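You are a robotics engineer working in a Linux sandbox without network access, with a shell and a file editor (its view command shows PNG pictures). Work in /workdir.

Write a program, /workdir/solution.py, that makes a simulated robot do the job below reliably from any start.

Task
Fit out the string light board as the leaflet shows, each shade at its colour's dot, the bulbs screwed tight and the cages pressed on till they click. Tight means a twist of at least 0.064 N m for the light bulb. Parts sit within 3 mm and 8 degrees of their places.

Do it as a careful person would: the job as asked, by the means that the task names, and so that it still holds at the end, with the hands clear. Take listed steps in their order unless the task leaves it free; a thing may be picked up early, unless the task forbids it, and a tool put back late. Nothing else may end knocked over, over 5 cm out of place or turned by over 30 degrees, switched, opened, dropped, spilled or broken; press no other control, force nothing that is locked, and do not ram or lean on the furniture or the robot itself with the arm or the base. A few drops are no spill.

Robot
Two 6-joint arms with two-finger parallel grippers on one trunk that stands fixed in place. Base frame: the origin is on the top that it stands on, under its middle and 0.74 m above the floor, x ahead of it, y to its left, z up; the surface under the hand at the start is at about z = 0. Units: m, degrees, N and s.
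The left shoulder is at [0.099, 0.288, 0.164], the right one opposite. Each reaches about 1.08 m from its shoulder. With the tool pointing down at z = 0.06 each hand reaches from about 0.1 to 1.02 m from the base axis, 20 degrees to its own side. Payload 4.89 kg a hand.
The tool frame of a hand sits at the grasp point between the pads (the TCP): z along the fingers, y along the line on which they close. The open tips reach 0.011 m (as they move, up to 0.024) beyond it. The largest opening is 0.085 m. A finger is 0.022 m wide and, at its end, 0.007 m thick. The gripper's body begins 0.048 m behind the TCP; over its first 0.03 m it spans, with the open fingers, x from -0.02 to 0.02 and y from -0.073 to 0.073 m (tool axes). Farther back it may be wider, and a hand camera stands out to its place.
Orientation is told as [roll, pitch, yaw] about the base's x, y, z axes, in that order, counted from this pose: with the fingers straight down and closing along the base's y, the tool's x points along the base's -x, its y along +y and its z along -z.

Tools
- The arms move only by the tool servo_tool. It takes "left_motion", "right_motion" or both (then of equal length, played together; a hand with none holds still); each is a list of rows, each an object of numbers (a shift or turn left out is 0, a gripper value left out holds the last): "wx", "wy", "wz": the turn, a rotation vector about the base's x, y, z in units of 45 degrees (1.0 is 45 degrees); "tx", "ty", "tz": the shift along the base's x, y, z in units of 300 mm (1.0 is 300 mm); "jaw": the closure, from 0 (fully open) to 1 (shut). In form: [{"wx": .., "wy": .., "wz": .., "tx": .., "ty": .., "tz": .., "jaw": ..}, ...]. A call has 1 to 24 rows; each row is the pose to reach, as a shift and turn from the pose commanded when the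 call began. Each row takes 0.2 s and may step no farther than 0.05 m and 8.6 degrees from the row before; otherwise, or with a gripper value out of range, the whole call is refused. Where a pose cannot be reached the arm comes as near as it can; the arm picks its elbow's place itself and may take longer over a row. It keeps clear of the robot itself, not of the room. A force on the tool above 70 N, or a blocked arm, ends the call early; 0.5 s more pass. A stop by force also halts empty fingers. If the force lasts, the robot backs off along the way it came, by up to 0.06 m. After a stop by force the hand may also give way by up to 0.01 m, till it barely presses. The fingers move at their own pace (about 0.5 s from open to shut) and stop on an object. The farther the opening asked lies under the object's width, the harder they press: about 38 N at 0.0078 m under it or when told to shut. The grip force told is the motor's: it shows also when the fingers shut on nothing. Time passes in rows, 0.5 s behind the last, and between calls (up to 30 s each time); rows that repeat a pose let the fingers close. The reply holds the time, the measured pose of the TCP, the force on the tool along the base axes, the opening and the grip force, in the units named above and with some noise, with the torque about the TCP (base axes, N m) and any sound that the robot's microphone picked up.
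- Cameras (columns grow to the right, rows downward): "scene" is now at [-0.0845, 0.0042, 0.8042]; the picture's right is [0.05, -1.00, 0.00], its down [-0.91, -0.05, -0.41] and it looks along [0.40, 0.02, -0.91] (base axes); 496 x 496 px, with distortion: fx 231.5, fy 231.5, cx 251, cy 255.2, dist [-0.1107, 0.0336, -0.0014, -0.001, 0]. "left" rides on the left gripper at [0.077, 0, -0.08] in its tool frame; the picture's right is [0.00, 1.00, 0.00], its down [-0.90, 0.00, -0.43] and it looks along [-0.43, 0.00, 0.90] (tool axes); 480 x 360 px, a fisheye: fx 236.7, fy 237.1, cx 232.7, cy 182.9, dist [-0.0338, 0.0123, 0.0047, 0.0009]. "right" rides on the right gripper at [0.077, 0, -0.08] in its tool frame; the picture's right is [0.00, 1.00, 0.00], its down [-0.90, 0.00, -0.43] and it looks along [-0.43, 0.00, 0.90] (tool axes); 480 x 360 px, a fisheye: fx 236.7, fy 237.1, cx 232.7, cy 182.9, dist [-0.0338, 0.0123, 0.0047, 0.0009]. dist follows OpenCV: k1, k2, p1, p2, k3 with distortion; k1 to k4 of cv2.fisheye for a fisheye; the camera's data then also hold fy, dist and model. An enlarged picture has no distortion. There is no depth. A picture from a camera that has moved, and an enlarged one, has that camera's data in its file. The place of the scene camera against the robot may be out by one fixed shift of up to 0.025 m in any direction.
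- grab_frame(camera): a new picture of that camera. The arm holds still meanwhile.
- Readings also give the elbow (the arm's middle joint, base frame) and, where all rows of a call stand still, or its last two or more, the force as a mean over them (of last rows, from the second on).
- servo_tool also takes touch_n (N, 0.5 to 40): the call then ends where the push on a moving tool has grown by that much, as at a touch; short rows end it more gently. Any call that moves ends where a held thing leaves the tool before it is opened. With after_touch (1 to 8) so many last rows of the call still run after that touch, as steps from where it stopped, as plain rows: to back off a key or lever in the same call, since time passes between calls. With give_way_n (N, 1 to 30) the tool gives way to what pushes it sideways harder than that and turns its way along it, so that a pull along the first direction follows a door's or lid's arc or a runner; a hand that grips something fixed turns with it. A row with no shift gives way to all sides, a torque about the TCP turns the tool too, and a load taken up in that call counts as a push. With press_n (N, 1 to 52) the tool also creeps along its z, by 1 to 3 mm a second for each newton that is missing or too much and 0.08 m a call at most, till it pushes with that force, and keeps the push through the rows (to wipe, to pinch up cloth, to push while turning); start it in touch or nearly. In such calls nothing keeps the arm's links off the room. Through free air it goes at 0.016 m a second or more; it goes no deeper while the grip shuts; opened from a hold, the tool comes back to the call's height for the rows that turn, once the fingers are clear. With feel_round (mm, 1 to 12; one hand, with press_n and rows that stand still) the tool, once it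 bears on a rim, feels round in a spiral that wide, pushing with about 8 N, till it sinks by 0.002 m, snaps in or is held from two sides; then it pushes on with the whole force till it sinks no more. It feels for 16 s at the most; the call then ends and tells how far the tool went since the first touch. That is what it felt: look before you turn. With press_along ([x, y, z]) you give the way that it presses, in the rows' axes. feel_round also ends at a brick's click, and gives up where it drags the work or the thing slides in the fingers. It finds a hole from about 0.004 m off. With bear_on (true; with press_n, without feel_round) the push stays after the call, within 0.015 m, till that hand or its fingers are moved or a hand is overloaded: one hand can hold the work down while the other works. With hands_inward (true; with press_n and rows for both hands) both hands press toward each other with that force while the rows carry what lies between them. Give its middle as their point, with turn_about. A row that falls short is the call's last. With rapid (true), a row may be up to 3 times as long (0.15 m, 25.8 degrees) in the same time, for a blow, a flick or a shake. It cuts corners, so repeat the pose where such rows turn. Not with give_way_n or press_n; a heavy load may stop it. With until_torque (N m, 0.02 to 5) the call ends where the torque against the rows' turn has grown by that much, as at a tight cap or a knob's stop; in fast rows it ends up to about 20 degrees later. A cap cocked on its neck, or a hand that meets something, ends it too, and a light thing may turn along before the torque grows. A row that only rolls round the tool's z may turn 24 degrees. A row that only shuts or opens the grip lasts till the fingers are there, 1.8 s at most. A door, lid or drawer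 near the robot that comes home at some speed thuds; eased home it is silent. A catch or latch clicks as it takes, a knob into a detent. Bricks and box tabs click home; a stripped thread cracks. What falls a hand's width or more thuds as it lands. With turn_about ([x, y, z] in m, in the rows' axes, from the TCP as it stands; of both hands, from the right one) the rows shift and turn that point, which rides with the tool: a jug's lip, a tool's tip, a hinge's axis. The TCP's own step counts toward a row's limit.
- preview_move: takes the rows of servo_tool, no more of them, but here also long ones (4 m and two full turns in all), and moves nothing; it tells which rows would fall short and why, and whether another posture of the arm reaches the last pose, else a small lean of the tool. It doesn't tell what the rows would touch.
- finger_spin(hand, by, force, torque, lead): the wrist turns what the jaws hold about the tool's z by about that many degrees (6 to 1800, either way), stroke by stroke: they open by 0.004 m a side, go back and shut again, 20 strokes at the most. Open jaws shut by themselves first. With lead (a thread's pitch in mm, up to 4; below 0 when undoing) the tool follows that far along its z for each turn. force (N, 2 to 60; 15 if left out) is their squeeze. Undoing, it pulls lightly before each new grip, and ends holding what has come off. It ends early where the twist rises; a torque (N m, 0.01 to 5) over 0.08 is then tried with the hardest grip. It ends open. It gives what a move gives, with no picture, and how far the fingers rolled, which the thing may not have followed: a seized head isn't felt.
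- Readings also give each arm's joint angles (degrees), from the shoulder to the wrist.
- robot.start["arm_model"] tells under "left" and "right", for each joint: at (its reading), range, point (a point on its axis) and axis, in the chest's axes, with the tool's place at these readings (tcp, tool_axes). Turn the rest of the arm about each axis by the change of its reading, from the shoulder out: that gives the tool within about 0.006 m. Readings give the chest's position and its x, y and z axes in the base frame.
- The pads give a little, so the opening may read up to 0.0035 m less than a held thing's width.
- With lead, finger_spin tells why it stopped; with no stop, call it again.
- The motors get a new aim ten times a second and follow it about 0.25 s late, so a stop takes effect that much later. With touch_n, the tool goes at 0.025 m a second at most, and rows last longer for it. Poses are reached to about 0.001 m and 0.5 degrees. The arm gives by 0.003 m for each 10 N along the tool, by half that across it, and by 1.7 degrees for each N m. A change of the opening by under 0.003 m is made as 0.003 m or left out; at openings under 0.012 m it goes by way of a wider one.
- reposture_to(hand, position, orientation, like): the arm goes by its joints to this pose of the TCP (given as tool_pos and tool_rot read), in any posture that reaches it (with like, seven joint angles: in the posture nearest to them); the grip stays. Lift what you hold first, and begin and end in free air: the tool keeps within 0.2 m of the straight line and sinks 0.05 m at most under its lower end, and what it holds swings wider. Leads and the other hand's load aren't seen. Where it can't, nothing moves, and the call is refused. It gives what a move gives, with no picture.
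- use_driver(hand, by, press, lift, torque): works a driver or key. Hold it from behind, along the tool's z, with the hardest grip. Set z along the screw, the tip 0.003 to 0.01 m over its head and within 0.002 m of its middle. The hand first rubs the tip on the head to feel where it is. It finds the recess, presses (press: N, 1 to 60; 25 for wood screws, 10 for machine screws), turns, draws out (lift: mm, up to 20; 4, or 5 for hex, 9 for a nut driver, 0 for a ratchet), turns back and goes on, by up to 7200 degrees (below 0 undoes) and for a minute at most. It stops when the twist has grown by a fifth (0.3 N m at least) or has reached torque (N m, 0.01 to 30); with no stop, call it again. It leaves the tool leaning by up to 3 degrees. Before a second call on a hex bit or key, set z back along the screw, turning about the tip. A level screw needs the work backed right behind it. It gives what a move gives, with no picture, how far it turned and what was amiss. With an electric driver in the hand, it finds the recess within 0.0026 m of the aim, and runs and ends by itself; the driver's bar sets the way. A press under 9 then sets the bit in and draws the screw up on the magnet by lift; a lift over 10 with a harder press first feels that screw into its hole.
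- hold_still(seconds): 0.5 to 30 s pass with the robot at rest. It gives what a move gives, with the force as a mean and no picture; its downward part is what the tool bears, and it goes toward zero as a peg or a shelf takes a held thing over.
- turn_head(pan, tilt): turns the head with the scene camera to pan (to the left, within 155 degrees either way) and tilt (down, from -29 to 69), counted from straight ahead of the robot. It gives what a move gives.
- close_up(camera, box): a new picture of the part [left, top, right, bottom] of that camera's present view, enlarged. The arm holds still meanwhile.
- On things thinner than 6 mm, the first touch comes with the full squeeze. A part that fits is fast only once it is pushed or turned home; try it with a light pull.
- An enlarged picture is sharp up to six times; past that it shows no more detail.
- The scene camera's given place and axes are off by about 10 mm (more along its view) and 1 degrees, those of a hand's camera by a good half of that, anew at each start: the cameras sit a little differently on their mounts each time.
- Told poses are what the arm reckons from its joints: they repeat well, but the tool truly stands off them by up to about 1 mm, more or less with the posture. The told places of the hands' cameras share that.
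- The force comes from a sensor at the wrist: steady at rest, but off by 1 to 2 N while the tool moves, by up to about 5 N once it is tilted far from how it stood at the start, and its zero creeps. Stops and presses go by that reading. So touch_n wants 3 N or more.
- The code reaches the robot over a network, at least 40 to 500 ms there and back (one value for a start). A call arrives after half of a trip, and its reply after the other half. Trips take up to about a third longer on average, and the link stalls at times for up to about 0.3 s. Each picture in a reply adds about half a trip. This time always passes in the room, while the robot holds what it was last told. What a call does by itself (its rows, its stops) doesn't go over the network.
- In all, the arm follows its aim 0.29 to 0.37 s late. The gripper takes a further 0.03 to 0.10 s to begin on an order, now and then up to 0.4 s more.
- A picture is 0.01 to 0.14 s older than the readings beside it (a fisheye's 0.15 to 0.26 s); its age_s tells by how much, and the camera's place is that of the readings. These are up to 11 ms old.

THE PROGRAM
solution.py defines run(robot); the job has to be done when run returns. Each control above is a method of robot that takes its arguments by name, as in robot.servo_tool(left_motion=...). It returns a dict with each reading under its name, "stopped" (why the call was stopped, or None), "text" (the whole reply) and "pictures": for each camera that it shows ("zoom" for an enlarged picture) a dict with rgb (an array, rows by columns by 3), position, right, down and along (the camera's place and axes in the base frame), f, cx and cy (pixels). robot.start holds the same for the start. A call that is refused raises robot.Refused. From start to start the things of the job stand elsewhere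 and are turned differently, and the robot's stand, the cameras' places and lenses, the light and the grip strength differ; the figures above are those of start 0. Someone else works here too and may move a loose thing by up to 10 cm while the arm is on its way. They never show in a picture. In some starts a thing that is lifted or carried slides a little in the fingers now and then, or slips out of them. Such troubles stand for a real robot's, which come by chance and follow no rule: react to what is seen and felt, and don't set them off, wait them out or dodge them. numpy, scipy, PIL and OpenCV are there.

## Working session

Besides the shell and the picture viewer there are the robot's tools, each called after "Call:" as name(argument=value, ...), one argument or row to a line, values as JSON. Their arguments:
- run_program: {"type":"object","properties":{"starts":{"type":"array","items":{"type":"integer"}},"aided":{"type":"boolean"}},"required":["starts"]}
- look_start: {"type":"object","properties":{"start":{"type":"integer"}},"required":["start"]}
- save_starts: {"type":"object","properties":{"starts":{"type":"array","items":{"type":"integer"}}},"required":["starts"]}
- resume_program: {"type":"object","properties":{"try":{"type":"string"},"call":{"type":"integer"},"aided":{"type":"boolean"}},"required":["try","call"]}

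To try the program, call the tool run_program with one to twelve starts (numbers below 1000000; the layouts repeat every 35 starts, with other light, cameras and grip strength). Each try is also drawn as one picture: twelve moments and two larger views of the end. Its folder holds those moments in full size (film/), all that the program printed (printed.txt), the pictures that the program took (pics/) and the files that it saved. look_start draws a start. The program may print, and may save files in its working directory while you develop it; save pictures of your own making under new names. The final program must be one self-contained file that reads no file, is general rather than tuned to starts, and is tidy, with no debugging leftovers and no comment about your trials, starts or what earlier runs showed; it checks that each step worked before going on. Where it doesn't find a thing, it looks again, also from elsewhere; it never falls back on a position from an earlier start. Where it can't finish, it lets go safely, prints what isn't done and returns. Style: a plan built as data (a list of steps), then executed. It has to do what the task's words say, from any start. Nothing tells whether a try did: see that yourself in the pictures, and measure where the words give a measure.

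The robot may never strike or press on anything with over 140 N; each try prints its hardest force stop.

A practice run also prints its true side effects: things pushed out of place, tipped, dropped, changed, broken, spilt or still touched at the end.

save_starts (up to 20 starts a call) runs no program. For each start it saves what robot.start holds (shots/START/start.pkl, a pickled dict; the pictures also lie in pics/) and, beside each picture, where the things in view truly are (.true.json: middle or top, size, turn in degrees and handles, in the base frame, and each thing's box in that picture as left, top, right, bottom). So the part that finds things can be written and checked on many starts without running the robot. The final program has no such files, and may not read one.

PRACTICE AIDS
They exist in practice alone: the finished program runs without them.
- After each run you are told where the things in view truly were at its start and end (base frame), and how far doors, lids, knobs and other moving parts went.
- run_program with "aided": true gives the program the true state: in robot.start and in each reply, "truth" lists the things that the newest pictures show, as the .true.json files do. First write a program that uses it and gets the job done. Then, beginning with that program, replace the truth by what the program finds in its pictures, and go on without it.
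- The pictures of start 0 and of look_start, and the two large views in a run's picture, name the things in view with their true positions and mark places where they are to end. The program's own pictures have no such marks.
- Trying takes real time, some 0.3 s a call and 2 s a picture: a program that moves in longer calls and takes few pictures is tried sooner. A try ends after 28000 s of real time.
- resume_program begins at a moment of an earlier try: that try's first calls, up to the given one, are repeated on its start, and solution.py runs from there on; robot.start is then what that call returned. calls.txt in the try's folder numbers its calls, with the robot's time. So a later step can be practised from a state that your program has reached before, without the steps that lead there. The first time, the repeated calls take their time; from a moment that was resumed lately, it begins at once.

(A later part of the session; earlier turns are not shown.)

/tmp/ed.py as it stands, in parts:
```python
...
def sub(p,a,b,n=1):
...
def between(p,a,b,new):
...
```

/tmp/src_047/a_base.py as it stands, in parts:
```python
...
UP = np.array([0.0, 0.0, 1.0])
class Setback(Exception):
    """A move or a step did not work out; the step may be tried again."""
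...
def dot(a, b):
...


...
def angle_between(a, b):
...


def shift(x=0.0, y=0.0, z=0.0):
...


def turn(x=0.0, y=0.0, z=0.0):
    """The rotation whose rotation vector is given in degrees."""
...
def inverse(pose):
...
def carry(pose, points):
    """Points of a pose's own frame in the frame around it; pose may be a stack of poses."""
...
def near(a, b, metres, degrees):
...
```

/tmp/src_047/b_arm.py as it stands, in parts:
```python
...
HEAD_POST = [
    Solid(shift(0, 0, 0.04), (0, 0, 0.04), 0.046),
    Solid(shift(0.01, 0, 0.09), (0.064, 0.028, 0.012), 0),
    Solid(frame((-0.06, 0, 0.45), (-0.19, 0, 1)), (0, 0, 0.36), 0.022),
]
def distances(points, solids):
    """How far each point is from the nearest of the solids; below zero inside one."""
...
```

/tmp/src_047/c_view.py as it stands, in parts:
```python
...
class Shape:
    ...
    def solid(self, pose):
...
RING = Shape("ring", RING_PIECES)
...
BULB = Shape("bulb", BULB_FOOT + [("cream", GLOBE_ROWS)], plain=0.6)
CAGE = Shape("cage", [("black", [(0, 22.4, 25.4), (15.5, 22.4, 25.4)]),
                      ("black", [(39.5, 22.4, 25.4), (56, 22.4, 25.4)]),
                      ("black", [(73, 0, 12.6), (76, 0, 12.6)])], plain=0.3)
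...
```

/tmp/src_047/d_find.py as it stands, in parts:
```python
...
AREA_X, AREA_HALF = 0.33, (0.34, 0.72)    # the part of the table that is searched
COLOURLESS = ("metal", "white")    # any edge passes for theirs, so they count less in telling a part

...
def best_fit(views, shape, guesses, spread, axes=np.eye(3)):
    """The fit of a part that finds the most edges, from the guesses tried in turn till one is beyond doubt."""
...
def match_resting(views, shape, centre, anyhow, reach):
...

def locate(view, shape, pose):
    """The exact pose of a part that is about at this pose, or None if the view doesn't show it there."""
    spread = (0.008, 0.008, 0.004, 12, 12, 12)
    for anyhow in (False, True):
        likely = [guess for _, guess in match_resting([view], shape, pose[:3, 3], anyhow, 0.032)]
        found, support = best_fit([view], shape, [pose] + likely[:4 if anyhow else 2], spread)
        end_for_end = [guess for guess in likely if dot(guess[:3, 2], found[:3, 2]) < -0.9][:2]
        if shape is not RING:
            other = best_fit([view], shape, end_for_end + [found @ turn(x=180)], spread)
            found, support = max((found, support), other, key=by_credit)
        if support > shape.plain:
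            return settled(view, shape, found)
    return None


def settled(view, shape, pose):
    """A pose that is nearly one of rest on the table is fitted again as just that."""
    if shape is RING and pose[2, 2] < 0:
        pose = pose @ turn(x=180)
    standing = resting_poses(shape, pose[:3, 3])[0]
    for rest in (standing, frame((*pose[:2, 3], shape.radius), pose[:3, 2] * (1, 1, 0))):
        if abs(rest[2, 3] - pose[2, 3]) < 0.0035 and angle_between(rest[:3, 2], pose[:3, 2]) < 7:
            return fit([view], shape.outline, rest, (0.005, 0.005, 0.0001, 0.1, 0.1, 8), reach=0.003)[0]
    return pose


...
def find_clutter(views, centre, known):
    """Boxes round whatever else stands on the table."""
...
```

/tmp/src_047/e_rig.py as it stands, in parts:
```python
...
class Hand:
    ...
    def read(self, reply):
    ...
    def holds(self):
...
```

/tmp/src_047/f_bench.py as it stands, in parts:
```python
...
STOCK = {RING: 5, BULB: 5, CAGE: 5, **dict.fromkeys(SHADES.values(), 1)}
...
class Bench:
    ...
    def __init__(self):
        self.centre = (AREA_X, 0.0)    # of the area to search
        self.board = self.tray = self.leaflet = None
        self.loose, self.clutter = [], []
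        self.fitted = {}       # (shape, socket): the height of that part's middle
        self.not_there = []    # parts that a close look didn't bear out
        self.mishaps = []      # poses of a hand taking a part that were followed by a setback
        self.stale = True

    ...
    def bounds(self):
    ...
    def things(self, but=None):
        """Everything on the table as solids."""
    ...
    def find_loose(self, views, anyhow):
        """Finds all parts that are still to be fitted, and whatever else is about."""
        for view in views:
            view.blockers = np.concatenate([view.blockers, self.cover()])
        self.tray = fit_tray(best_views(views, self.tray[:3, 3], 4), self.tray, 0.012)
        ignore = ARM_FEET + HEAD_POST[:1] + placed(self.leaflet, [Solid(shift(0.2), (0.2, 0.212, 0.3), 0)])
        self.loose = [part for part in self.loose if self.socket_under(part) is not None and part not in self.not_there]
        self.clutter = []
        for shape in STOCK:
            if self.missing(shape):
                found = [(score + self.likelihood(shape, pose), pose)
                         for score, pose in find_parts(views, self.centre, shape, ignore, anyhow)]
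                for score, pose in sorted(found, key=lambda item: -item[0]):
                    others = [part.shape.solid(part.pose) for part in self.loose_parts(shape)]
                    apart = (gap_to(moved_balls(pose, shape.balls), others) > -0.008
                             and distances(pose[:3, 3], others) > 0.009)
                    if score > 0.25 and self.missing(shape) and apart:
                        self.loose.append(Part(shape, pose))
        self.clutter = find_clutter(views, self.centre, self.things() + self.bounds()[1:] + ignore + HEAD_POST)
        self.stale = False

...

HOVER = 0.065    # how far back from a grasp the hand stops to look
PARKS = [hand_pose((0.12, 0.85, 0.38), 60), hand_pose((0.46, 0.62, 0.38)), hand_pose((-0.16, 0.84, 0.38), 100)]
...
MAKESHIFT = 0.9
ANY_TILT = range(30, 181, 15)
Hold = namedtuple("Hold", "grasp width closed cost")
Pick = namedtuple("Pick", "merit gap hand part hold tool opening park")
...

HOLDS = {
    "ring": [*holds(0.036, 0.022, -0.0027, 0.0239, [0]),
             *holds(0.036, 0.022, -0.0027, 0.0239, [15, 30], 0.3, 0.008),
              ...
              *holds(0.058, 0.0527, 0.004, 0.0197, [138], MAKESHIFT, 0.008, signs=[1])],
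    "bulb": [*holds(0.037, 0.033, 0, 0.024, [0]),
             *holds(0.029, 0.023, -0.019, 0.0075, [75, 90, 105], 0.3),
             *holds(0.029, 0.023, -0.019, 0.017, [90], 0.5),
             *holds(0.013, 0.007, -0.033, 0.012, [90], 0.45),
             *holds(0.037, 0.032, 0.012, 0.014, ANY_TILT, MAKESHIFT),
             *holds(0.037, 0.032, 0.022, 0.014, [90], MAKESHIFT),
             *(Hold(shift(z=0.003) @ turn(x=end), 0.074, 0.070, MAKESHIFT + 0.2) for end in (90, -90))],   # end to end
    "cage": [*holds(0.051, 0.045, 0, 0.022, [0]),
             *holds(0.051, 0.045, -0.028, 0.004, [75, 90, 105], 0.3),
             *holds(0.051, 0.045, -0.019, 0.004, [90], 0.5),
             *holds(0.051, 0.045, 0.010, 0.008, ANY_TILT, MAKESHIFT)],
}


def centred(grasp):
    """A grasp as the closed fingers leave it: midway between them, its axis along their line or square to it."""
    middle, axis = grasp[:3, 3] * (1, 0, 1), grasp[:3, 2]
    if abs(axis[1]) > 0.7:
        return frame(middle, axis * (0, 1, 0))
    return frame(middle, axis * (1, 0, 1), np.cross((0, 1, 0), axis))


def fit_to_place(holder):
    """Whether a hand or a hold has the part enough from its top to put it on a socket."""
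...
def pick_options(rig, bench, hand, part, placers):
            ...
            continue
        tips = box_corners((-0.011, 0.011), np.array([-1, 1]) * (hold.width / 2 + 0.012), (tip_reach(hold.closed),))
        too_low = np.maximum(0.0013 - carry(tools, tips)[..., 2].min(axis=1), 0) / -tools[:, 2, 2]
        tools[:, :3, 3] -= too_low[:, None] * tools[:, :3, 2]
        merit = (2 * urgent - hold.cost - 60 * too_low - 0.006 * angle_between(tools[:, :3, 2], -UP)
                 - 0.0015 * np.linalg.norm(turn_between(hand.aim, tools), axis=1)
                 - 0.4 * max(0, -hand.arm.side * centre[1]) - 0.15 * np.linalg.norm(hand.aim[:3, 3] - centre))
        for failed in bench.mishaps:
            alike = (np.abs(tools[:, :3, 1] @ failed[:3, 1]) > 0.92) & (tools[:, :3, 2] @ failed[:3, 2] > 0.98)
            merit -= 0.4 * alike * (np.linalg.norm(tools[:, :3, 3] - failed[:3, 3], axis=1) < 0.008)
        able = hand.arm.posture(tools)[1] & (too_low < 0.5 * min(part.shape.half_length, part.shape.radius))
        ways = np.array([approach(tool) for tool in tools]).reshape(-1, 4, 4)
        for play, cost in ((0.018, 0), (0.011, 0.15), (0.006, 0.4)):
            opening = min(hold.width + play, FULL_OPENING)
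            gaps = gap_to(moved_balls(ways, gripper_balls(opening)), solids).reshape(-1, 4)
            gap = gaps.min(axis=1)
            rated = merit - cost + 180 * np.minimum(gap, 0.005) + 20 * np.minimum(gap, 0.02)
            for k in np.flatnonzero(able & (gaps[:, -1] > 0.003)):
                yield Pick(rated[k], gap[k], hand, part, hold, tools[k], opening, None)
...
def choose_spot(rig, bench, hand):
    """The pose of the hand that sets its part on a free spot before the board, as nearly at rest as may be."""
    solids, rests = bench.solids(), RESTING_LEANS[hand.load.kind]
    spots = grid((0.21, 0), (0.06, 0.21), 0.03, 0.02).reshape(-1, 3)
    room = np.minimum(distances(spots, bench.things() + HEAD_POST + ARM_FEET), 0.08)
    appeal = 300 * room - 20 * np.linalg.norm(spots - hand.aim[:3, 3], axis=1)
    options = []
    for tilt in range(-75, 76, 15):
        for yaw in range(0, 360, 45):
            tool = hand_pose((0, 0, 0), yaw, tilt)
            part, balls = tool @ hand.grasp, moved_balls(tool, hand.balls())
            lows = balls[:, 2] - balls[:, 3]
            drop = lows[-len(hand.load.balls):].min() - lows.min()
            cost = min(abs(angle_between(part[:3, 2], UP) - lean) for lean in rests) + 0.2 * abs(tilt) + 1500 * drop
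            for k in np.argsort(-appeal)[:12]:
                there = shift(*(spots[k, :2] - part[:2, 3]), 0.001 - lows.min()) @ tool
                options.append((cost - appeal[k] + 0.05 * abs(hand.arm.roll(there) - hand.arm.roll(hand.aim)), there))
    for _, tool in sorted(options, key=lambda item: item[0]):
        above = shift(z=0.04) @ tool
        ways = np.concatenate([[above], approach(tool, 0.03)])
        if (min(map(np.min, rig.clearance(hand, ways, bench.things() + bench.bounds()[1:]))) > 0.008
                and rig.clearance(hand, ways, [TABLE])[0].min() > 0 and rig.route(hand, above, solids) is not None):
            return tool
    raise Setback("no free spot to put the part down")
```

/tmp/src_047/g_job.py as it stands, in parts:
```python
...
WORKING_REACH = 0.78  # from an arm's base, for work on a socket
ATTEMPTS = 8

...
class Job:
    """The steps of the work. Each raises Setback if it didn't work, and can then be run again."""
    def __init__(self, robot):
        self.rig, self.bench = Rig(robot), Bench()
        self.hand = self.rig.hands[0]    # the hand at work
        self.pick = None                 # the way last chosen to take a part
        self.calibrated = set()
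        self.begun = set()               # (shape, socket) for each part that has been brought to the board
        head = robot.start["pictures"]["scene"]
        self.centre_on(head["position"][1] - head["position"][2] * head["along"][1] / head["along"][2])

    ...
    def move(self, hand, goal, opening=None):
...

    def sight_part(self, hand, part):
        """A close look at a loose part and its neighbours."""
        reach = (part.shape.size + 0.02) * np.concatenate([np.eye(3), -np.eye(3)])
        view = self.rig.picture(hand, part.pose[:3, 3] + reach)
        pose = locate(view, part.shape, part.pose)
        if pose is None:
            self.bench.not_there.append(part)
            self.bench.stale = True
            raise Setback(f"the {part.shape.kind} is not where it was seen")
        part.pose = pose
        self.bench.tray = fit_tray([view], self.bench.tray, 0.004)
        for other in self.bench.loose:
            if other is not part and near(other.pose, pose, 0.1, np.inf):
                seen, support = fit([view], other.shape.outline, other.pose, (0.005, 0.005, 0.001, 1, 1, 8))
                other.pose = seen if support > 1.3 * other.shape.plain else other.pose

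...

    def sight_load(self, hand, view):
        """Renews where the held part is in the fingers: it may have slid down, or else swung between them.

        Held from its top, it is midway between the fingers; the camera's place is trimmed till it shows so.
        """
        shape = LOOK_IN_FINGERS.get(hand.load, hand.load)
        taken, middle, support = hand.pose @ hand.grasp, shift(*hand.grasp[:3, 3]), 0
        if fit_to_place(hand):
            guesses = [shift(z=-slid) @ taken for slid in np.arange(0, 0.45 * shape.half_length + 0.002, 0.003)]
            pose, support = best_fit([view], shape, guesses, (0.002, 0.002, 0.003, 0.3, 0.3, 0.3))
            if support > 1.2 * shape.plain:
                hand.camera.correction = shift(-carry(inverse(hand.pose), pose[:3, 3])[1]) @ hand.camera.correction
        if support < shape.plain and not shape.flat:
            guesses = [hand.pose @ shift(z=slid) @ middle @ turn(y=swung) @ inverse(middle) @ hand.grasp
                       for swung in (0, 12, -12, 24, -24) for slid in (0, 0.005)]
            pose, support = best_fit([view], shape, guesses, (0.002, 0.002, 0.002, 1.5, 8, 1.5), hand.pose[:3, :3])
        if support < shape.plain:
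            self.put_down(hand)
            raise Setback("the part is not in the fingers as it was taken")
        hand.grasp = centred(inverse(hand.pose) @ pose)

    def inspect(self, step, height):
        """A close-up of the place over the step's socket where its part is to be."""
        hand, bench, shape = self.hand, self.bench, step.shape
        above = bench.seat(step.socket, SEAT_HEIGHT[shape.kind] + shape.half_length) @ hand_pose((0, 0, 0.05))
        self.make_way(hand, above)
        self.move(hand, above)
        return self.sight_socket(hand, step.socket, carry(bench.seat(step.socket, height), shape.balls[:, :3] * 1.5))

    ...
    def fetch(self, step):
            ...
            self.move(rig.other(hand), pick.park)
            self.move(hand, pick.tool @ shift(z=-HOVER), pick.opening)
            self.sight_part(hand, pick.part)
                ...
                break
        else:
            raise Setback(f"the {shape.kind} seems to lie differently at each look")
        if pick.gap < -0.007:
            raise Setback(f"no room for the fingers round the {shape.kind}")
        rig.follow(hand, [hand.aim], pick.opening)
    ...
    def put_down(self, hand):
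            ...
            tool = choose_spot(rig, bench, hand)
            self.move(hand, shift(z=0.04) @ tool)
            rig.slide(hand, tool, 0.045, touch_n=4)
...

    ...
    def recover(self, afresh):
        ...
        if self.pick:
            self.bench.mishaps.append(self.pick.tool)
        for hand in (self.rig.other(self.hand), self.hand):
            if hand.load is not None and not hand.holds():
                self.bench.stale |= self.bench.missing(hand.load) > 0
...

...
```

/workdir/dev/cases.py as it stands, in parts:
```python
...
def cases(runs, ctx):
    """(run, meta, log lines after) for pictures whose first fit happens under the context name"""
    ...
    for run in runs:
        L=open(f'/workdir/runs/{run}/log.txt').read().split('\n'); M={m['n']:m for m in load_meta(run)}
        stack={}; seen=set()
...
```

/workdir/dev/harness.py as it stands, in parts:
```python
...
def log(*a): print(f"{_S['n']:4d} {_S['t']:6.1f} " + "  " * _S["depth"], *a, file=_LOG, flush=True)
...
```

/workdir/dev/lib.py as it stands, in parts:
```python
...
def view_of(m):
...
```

View /tmp/m.png

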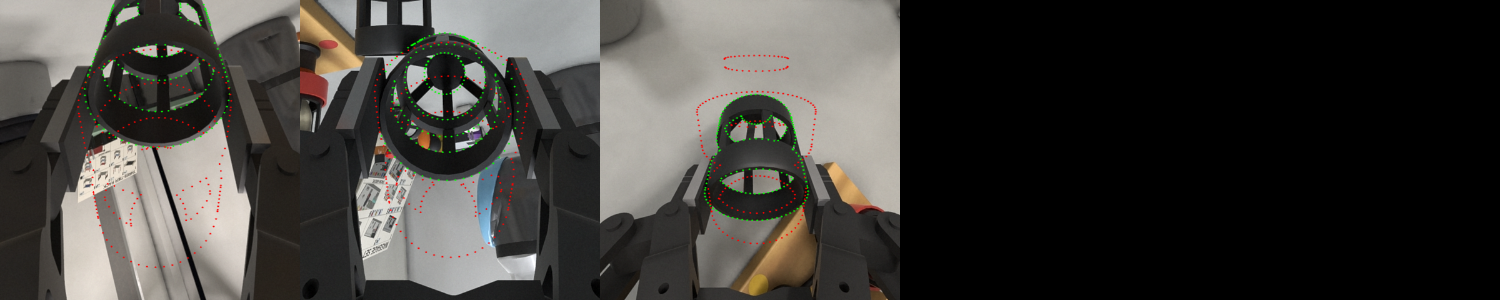

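```bash
cd /workdir && cat > /tmp/e4.py <<'E'
exec(open('/tmp/ed.py').read())
D,E,F,G='src/d_find.py','src/e_rig.py','src/f_bench.py','src/g_job.py'
sub(D,'''COLOURLESS = (''','''SURE = 0.45                        # the least share of an outline on edges that rules out another pose
COLOURLESS = (''')
between(D,"def locate(view, shape, pose):","def settled(",'''def locate(view, shape, pose):
    """The exact pose of a part that is about at this pose, or None if the view doesn't show it there."""
    spread, best = (0.008, 0.008, 0.004, 12, 12, 12), (pose, 0.0)
    for anyhow in (False, True):
        likely = [guess for _, guess in match_resting([view], shape, pose[:3, 3], anyhow, 0.032)]
        found = best_fit([view], shape, [pose] + likely[:4 if anyhow else 2], spread)
        end_for_end = [guess for guess in likely if dot(guess[:3, 2], found[0][:3, 2]) < -0.9][:2]
        best = max(best, found, key=by_credit)
        if shape is not RING:
            best = max(best, best_fit([view], shape, end_for_end + [found[0] @ turn(x=180)], spread), key=by_credit)
        if best[1] > max(shape.plain, SURE):
            break
    return settled(view, shape, best[0]) if best[1] > shape.plain else None


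''')
sub(F,'''        self.clutter = []
        for shape in STOCK:''','''        for shape in STOCK:''')
sub(F,'''        self.clutter = find_clutter(views, self.centre, self.things() + self.bounds()[1:] + ignore + HEAD_POST)
''','''        parts = [part.shape.solid(part.pose) for part in self.loose]
        hidden = [box for box in self.clutter if 0.006 < distances(box.pose[:3, 3] * (1, 1, 0.3), parts) < 0.04]
        self.clutter = []    # what stands close by a part can't be told from it, so that is kept as it was seen before
        self.clutter = hidden + find_clutter(views, self.centre, self.things() + self.bounds()[1:] + ignore + HEAD_POST)
''')
between(F,'''    "bulb": [*holds(0.037, 0.033''',"def centred(",'''    "bulb": [*holds(0.037, 0.033, 0, 0.024, [0]),
             *holds(0.029, 0.023, -0.019, 0.0075, [75, 90, 105], 0.3),
             *holds(0.029, 0.023, -0.019, 0.017, [90], 0.5),
             *holds(0.013, 0.007, -0.033, 0.012, [90], 0.45, signs=[1]),
             *holds(0.013, 0.007, -0.033, 0.012, [90], MAKESHIFT, signs=[-1]),
             *holds(0.037, 0.032, 0.012, 0.014, range(30, 181, 15), MAKESHIFT),
             *holds(0.037, 0.032, 0.022, 0.014, [90], MAKESHIFT),
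             *end_to_end(0.074, 0.003)],
    "cage": [*holds(0.051, 0.045, 0, 0.022, [0]),
             *holds(0.051, 0.045, -0.028, 0.004, [75, 90, 105], 0.3),
             *holds(0.051, 0.045, -0.019, 0.004, [90], 0.5),
             *holds(0.051, 0.045, -0.028, 0.008, range(120, 181, 15), 0.6),
             *holds(0.051, 0.045, 0.010, 0.008, range(30, 136, 15), MAKESHIFT),
             *end_to_end(0.076, 0.001)],
}


''')
sub(F,"ANY_TILT = range(30, 181, 15)\n","")
sub(F,'''HOLDS = {
''','''def end_to_end(length, depth):
    """Makeshift holds with a finger on each end of a part, for when there is no room beside it."""
    return [Hold(shift(z=depth) @ turn(x=end), length, length - 0.004, MAKESHIFT + 0.2) for end in (90, -90)]


HOLDS = {
''')
sub(F,'''            alike = (np.abs(tools[:, :3, 1] @ failed[:3, 1]) > 0.92) & (tools[:, :3, 2] @ failed[:3, 2] > 0.98)
            merit -= 0.4 * alike * (np.linalg.norm(tools[:, :3, 3] - failed[:3, 3], axis=1) < 0.008)
''','''            apart = np.linalg.norm(tools[:, :3, 3] - failed[:3, 3], axis=1)
            similar = (np.abs(tools[:, :3, 1] @ failed[:3, 1]) > 0.8) & (apart < 0.045)
            same = (tools[:, :3, 2] @ failed[:3, 2] > 0.98) & (apart < 0.008)
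            merit -= similar * (0.2 + 0.2 * same)
''')
sub(F,"HOVER = 0.065    # how far back from a grasp the hand stops to look","HOVER = 0.065    # how far from a grasp or a free spot the hand stops before it goes on by touch")
sub(F,"above = shift(z=0.04) @ tool","above = shift(z=HOVER) @ tool")
sub(G,"self.move(hand, shift(z=0.04) @ tool)","self.move(hand, shift(z=HOVER) @ tool)")
between(G,"        taken, middle, support = hand.pose","    def inspect(",'''        taken, support, enough = hand.pose @ hand.grasp, 0, max(shape.plain, SURE)
        if fit_to_place(hand):
            guesses = [shift(z=-slid) @ taken for slid in np.arange(0, 0.45 * shape.half_length + 0.002, 0.003)]
            pose, support = best_fit([view], shape, guesses, (0.002, 0.002, 0.003, 0.3, 0.3, 0.3))
            if support > max(1.2 * shape.plain, SURE):
                hand.camera.correction = shift(-carry(inverse(hand.pose), pose[:3, 3])[1]) @ hand.camera.correction
        if support < enough and not shape.flat:
            middle, axis = hand.grasp[:3, 3], hand.grasp[:3, 2]
            pinch = shift(*middle + axis * dot(0.008 * UP - middle, axis))
            guesses = [hand.pose @ shift(z=slid) @ pinch @ turn(y=swung) @ inverse(pinch) @ hand.grasp
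                       for swung in sorted(range(-96, 97, 12), key=abs) for slid in (0, 0.005, 0.01)]
            pose, support = best_fit([view], shape, guesses, (0.002, 0.002, 0.002, 1.5, 8, 1.5), hand.pose[:3, :3])
        if support > shape.plain:
            hand.grasp = centred(inverse(hand.pose) @ pose)
        if support < enough:
            self.put_down(hand)
            raise Setback("the part is not in the fingers as it was taken")

''')
sub(G,"ATTEMPTS = 8","ATTEMPTS = 14")
sub(G,'''        if pick.gap < -0.007:
''','''        if pick.gap < -0.007 and not any(near(failed, pick.tool, 0.04, np.inf) for failed in bench.mishaps):
''')
sub(G,'''            self.put_down(hand)
            raise Setback(f"the {shape.kind} had to be moved''','''            self.pick = None
            self.put_down(hand)
            raise Setback(f"the {shape.kind} had to be moved''')
sub(G,'''            self.bench.mishaps.append(self.pick.tool)
''','''            self.bench.mishaps.append(self.pick.tool)
            self.pick = None
''')
E
python3 /tmp/e4.py && ./build.sh && awk 'length>120' src/*.py; cat > /tmp/u5.py <<'E'
exec(open('/workdir/dev/lib.py').read()); exec(open('/workdir/dev/cases.py').read())
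import sys,time
runs=[os.path.basename(d) for d in sorted(glob.glob('runs/041_start*')+glob.glob('runs/037_start*')+glob.glob('runs/045*')) if os.path.exists(d+'/log.txt')][int(sys.argv[1])::2]
class FakeJob:
    def put_down(s,h): pass
n=0; bad=[]
for m in cases(runs,'sight_load'):
    name,g,(P,s)=m['fits'][0]; shape=BYNAME[name]
    if shape.flat: continue
    P,s=m['fits'][-1][2]
    class H: pass
    h=H(); h.load=BULB if shape.kind=='bulb' else CAGE; h.pose=m['tool']; h.grasp=inverse(m['tool'])@g; v=view_of(m); h.camera=v.camera
    try: Job.sight_load(FakeJob(),h,v); ok=True
    except Setback: ok=False
    old=centred(inverse(m['tool'])@P); n+=1
    if not ok or not near(old,h.grasp,0.0012,2): print(m['run'],m['n'],name,f'{s:.2f}',ok,(1e3*(h.grasp-old)[:3,3]).round(1),round(angle_between(h.grasp[:3,2],old[:3,2]),1),flush=True)
print('load',n); n=0
for m in cases(runs,'sight_part'):
    name,g,_=m['fits'][0]; shape=BYNAME[name]
    if shape is not CAGE: continue
    P,s=max((f[2] for f in m['fits']),key=by_credit); n+=1
    L=locate(view_of(m),shape,g)
    if L is None or np.linalg.norm(L[:3,3]-P[:3,3])>0.004 or angle_between(L[:3,2],P[:3,2])>8: print(m['run'],m['n'],f'{s:.2f}',L is not None and (L[:3,3].round(3),P[:3,3].round(3)),flush=True)
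print('part',n)
E
(python3 /tmp/u5.py 0 > /tmp/a.txt 2>&1 & python3 /tmp/u5.py 1 > /tmp/b.txt 2>&1; wait); cat /tmp/a.txt /tmp/b.txt
```

```text
041_start57 476 heldbulb 0.32 True [ 6.6  0.  19.6] 10.6
load 185
part 62
041_start25 587 cage 0.12 True [33.3  0.  39. ] 113.2
041_start25 620 cage 0.22 False [ 8.4 -0.  27.6] 52.2
load 166
041_start25 735 0.24 False
part 63
```

```bash
cd /workdir && ls && wc -l src/* && cat build.sh exp.sh && ls dev && ls -d runs/* 2>/dev/null | tail -5; ls | tail -30
```

```text
build.sh
dev
exp.sh
pics
runs
shots
solution.py
src
start0
tools
  105 src/a_base.py
  150 src/b_arm.py
  263 src/c_view.py
  322 src/d_find.py
  230 src/e_rig.py
  300 src/f_bench.py
  527 src/g_job.py
 1897 total
#!/bin/bash
# build.sh [final] | [stop N] | [resume RUN STEP [STOP]]
cd /workdir
cat src/*.py > solution.py
[ "$1" = final ] && exit 0
cat dev/harness.py >> solution.py
[ "$1" = stop ] && echo "STOP_AT = $2" >> solution.py
if [ "$1" = resume ]; then python3 - "$2" "$3" "${4:-99}" <<'P'
import sys,pickle,base64
n,b=pickle.load(open(f'/workdir/runs/{sys.argv[1]}/meta.pkl','rb'))['states'][int(sys.argv[2])]
open('/workdir/solution.py','a').write(f"RESUME = ({sys.argv[2]}, {n}, {base64.b64encode(b)!r})\nSTOP_AT = {sys.argv[3]}\n"); print('call',n)
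P
fi
python3 -c "
import os; os.chdir('/tmp'); exec(compile(open('/workdir/solution.py').read(),'s','exec'))"
#!/bin/bash
# exp.sh FILE RUN:STEP ...   embeds the job states of those runs; the one whose camera fits the start is used
cd /workdir
cat src/*.py dev/harness.py > solution.py
f=$1; shift
python3 - "$@" <<'P'
import sys,pickle,base64
S=[]
for a in sys.argv[1:]:
    r,k=a.split(':'); S.append(base64.b64encode(pickle.load(open(f'/workdir/runs/{r}/meta.pkl','rb'))['states'][int(k)][1]))
open('/workdir/solution.py','a').write(f"EXP_STATES = {S!r}\n")
P
cat dev/exp_run.py $f >> solution.py
python3 -c "
import os; os.chdir('/tmp'); exec(compile(open('/workdir/solution.py').read(),'s','exec'))"
cal0.py
cases.py
exp008.py
exp_run.py
harness.py
lib.py
prof.py
selfcol.py
t_cal.py
t_fit.py
t_plan.py
t_prof.py
t_survey.py
x_collect.py
x_hand.py
x_hook.py
x_press.py
x_ring.py
x_side.py
x_stall.py
x_touch.py
x_twist.py
runs/047_start67
runs/047_start71
runs/047_start92
runs/047_start99
runs/048_start48
build.sh
dev
exp.sh
pics
runs
shots
solution.py
src
start0
tools
```

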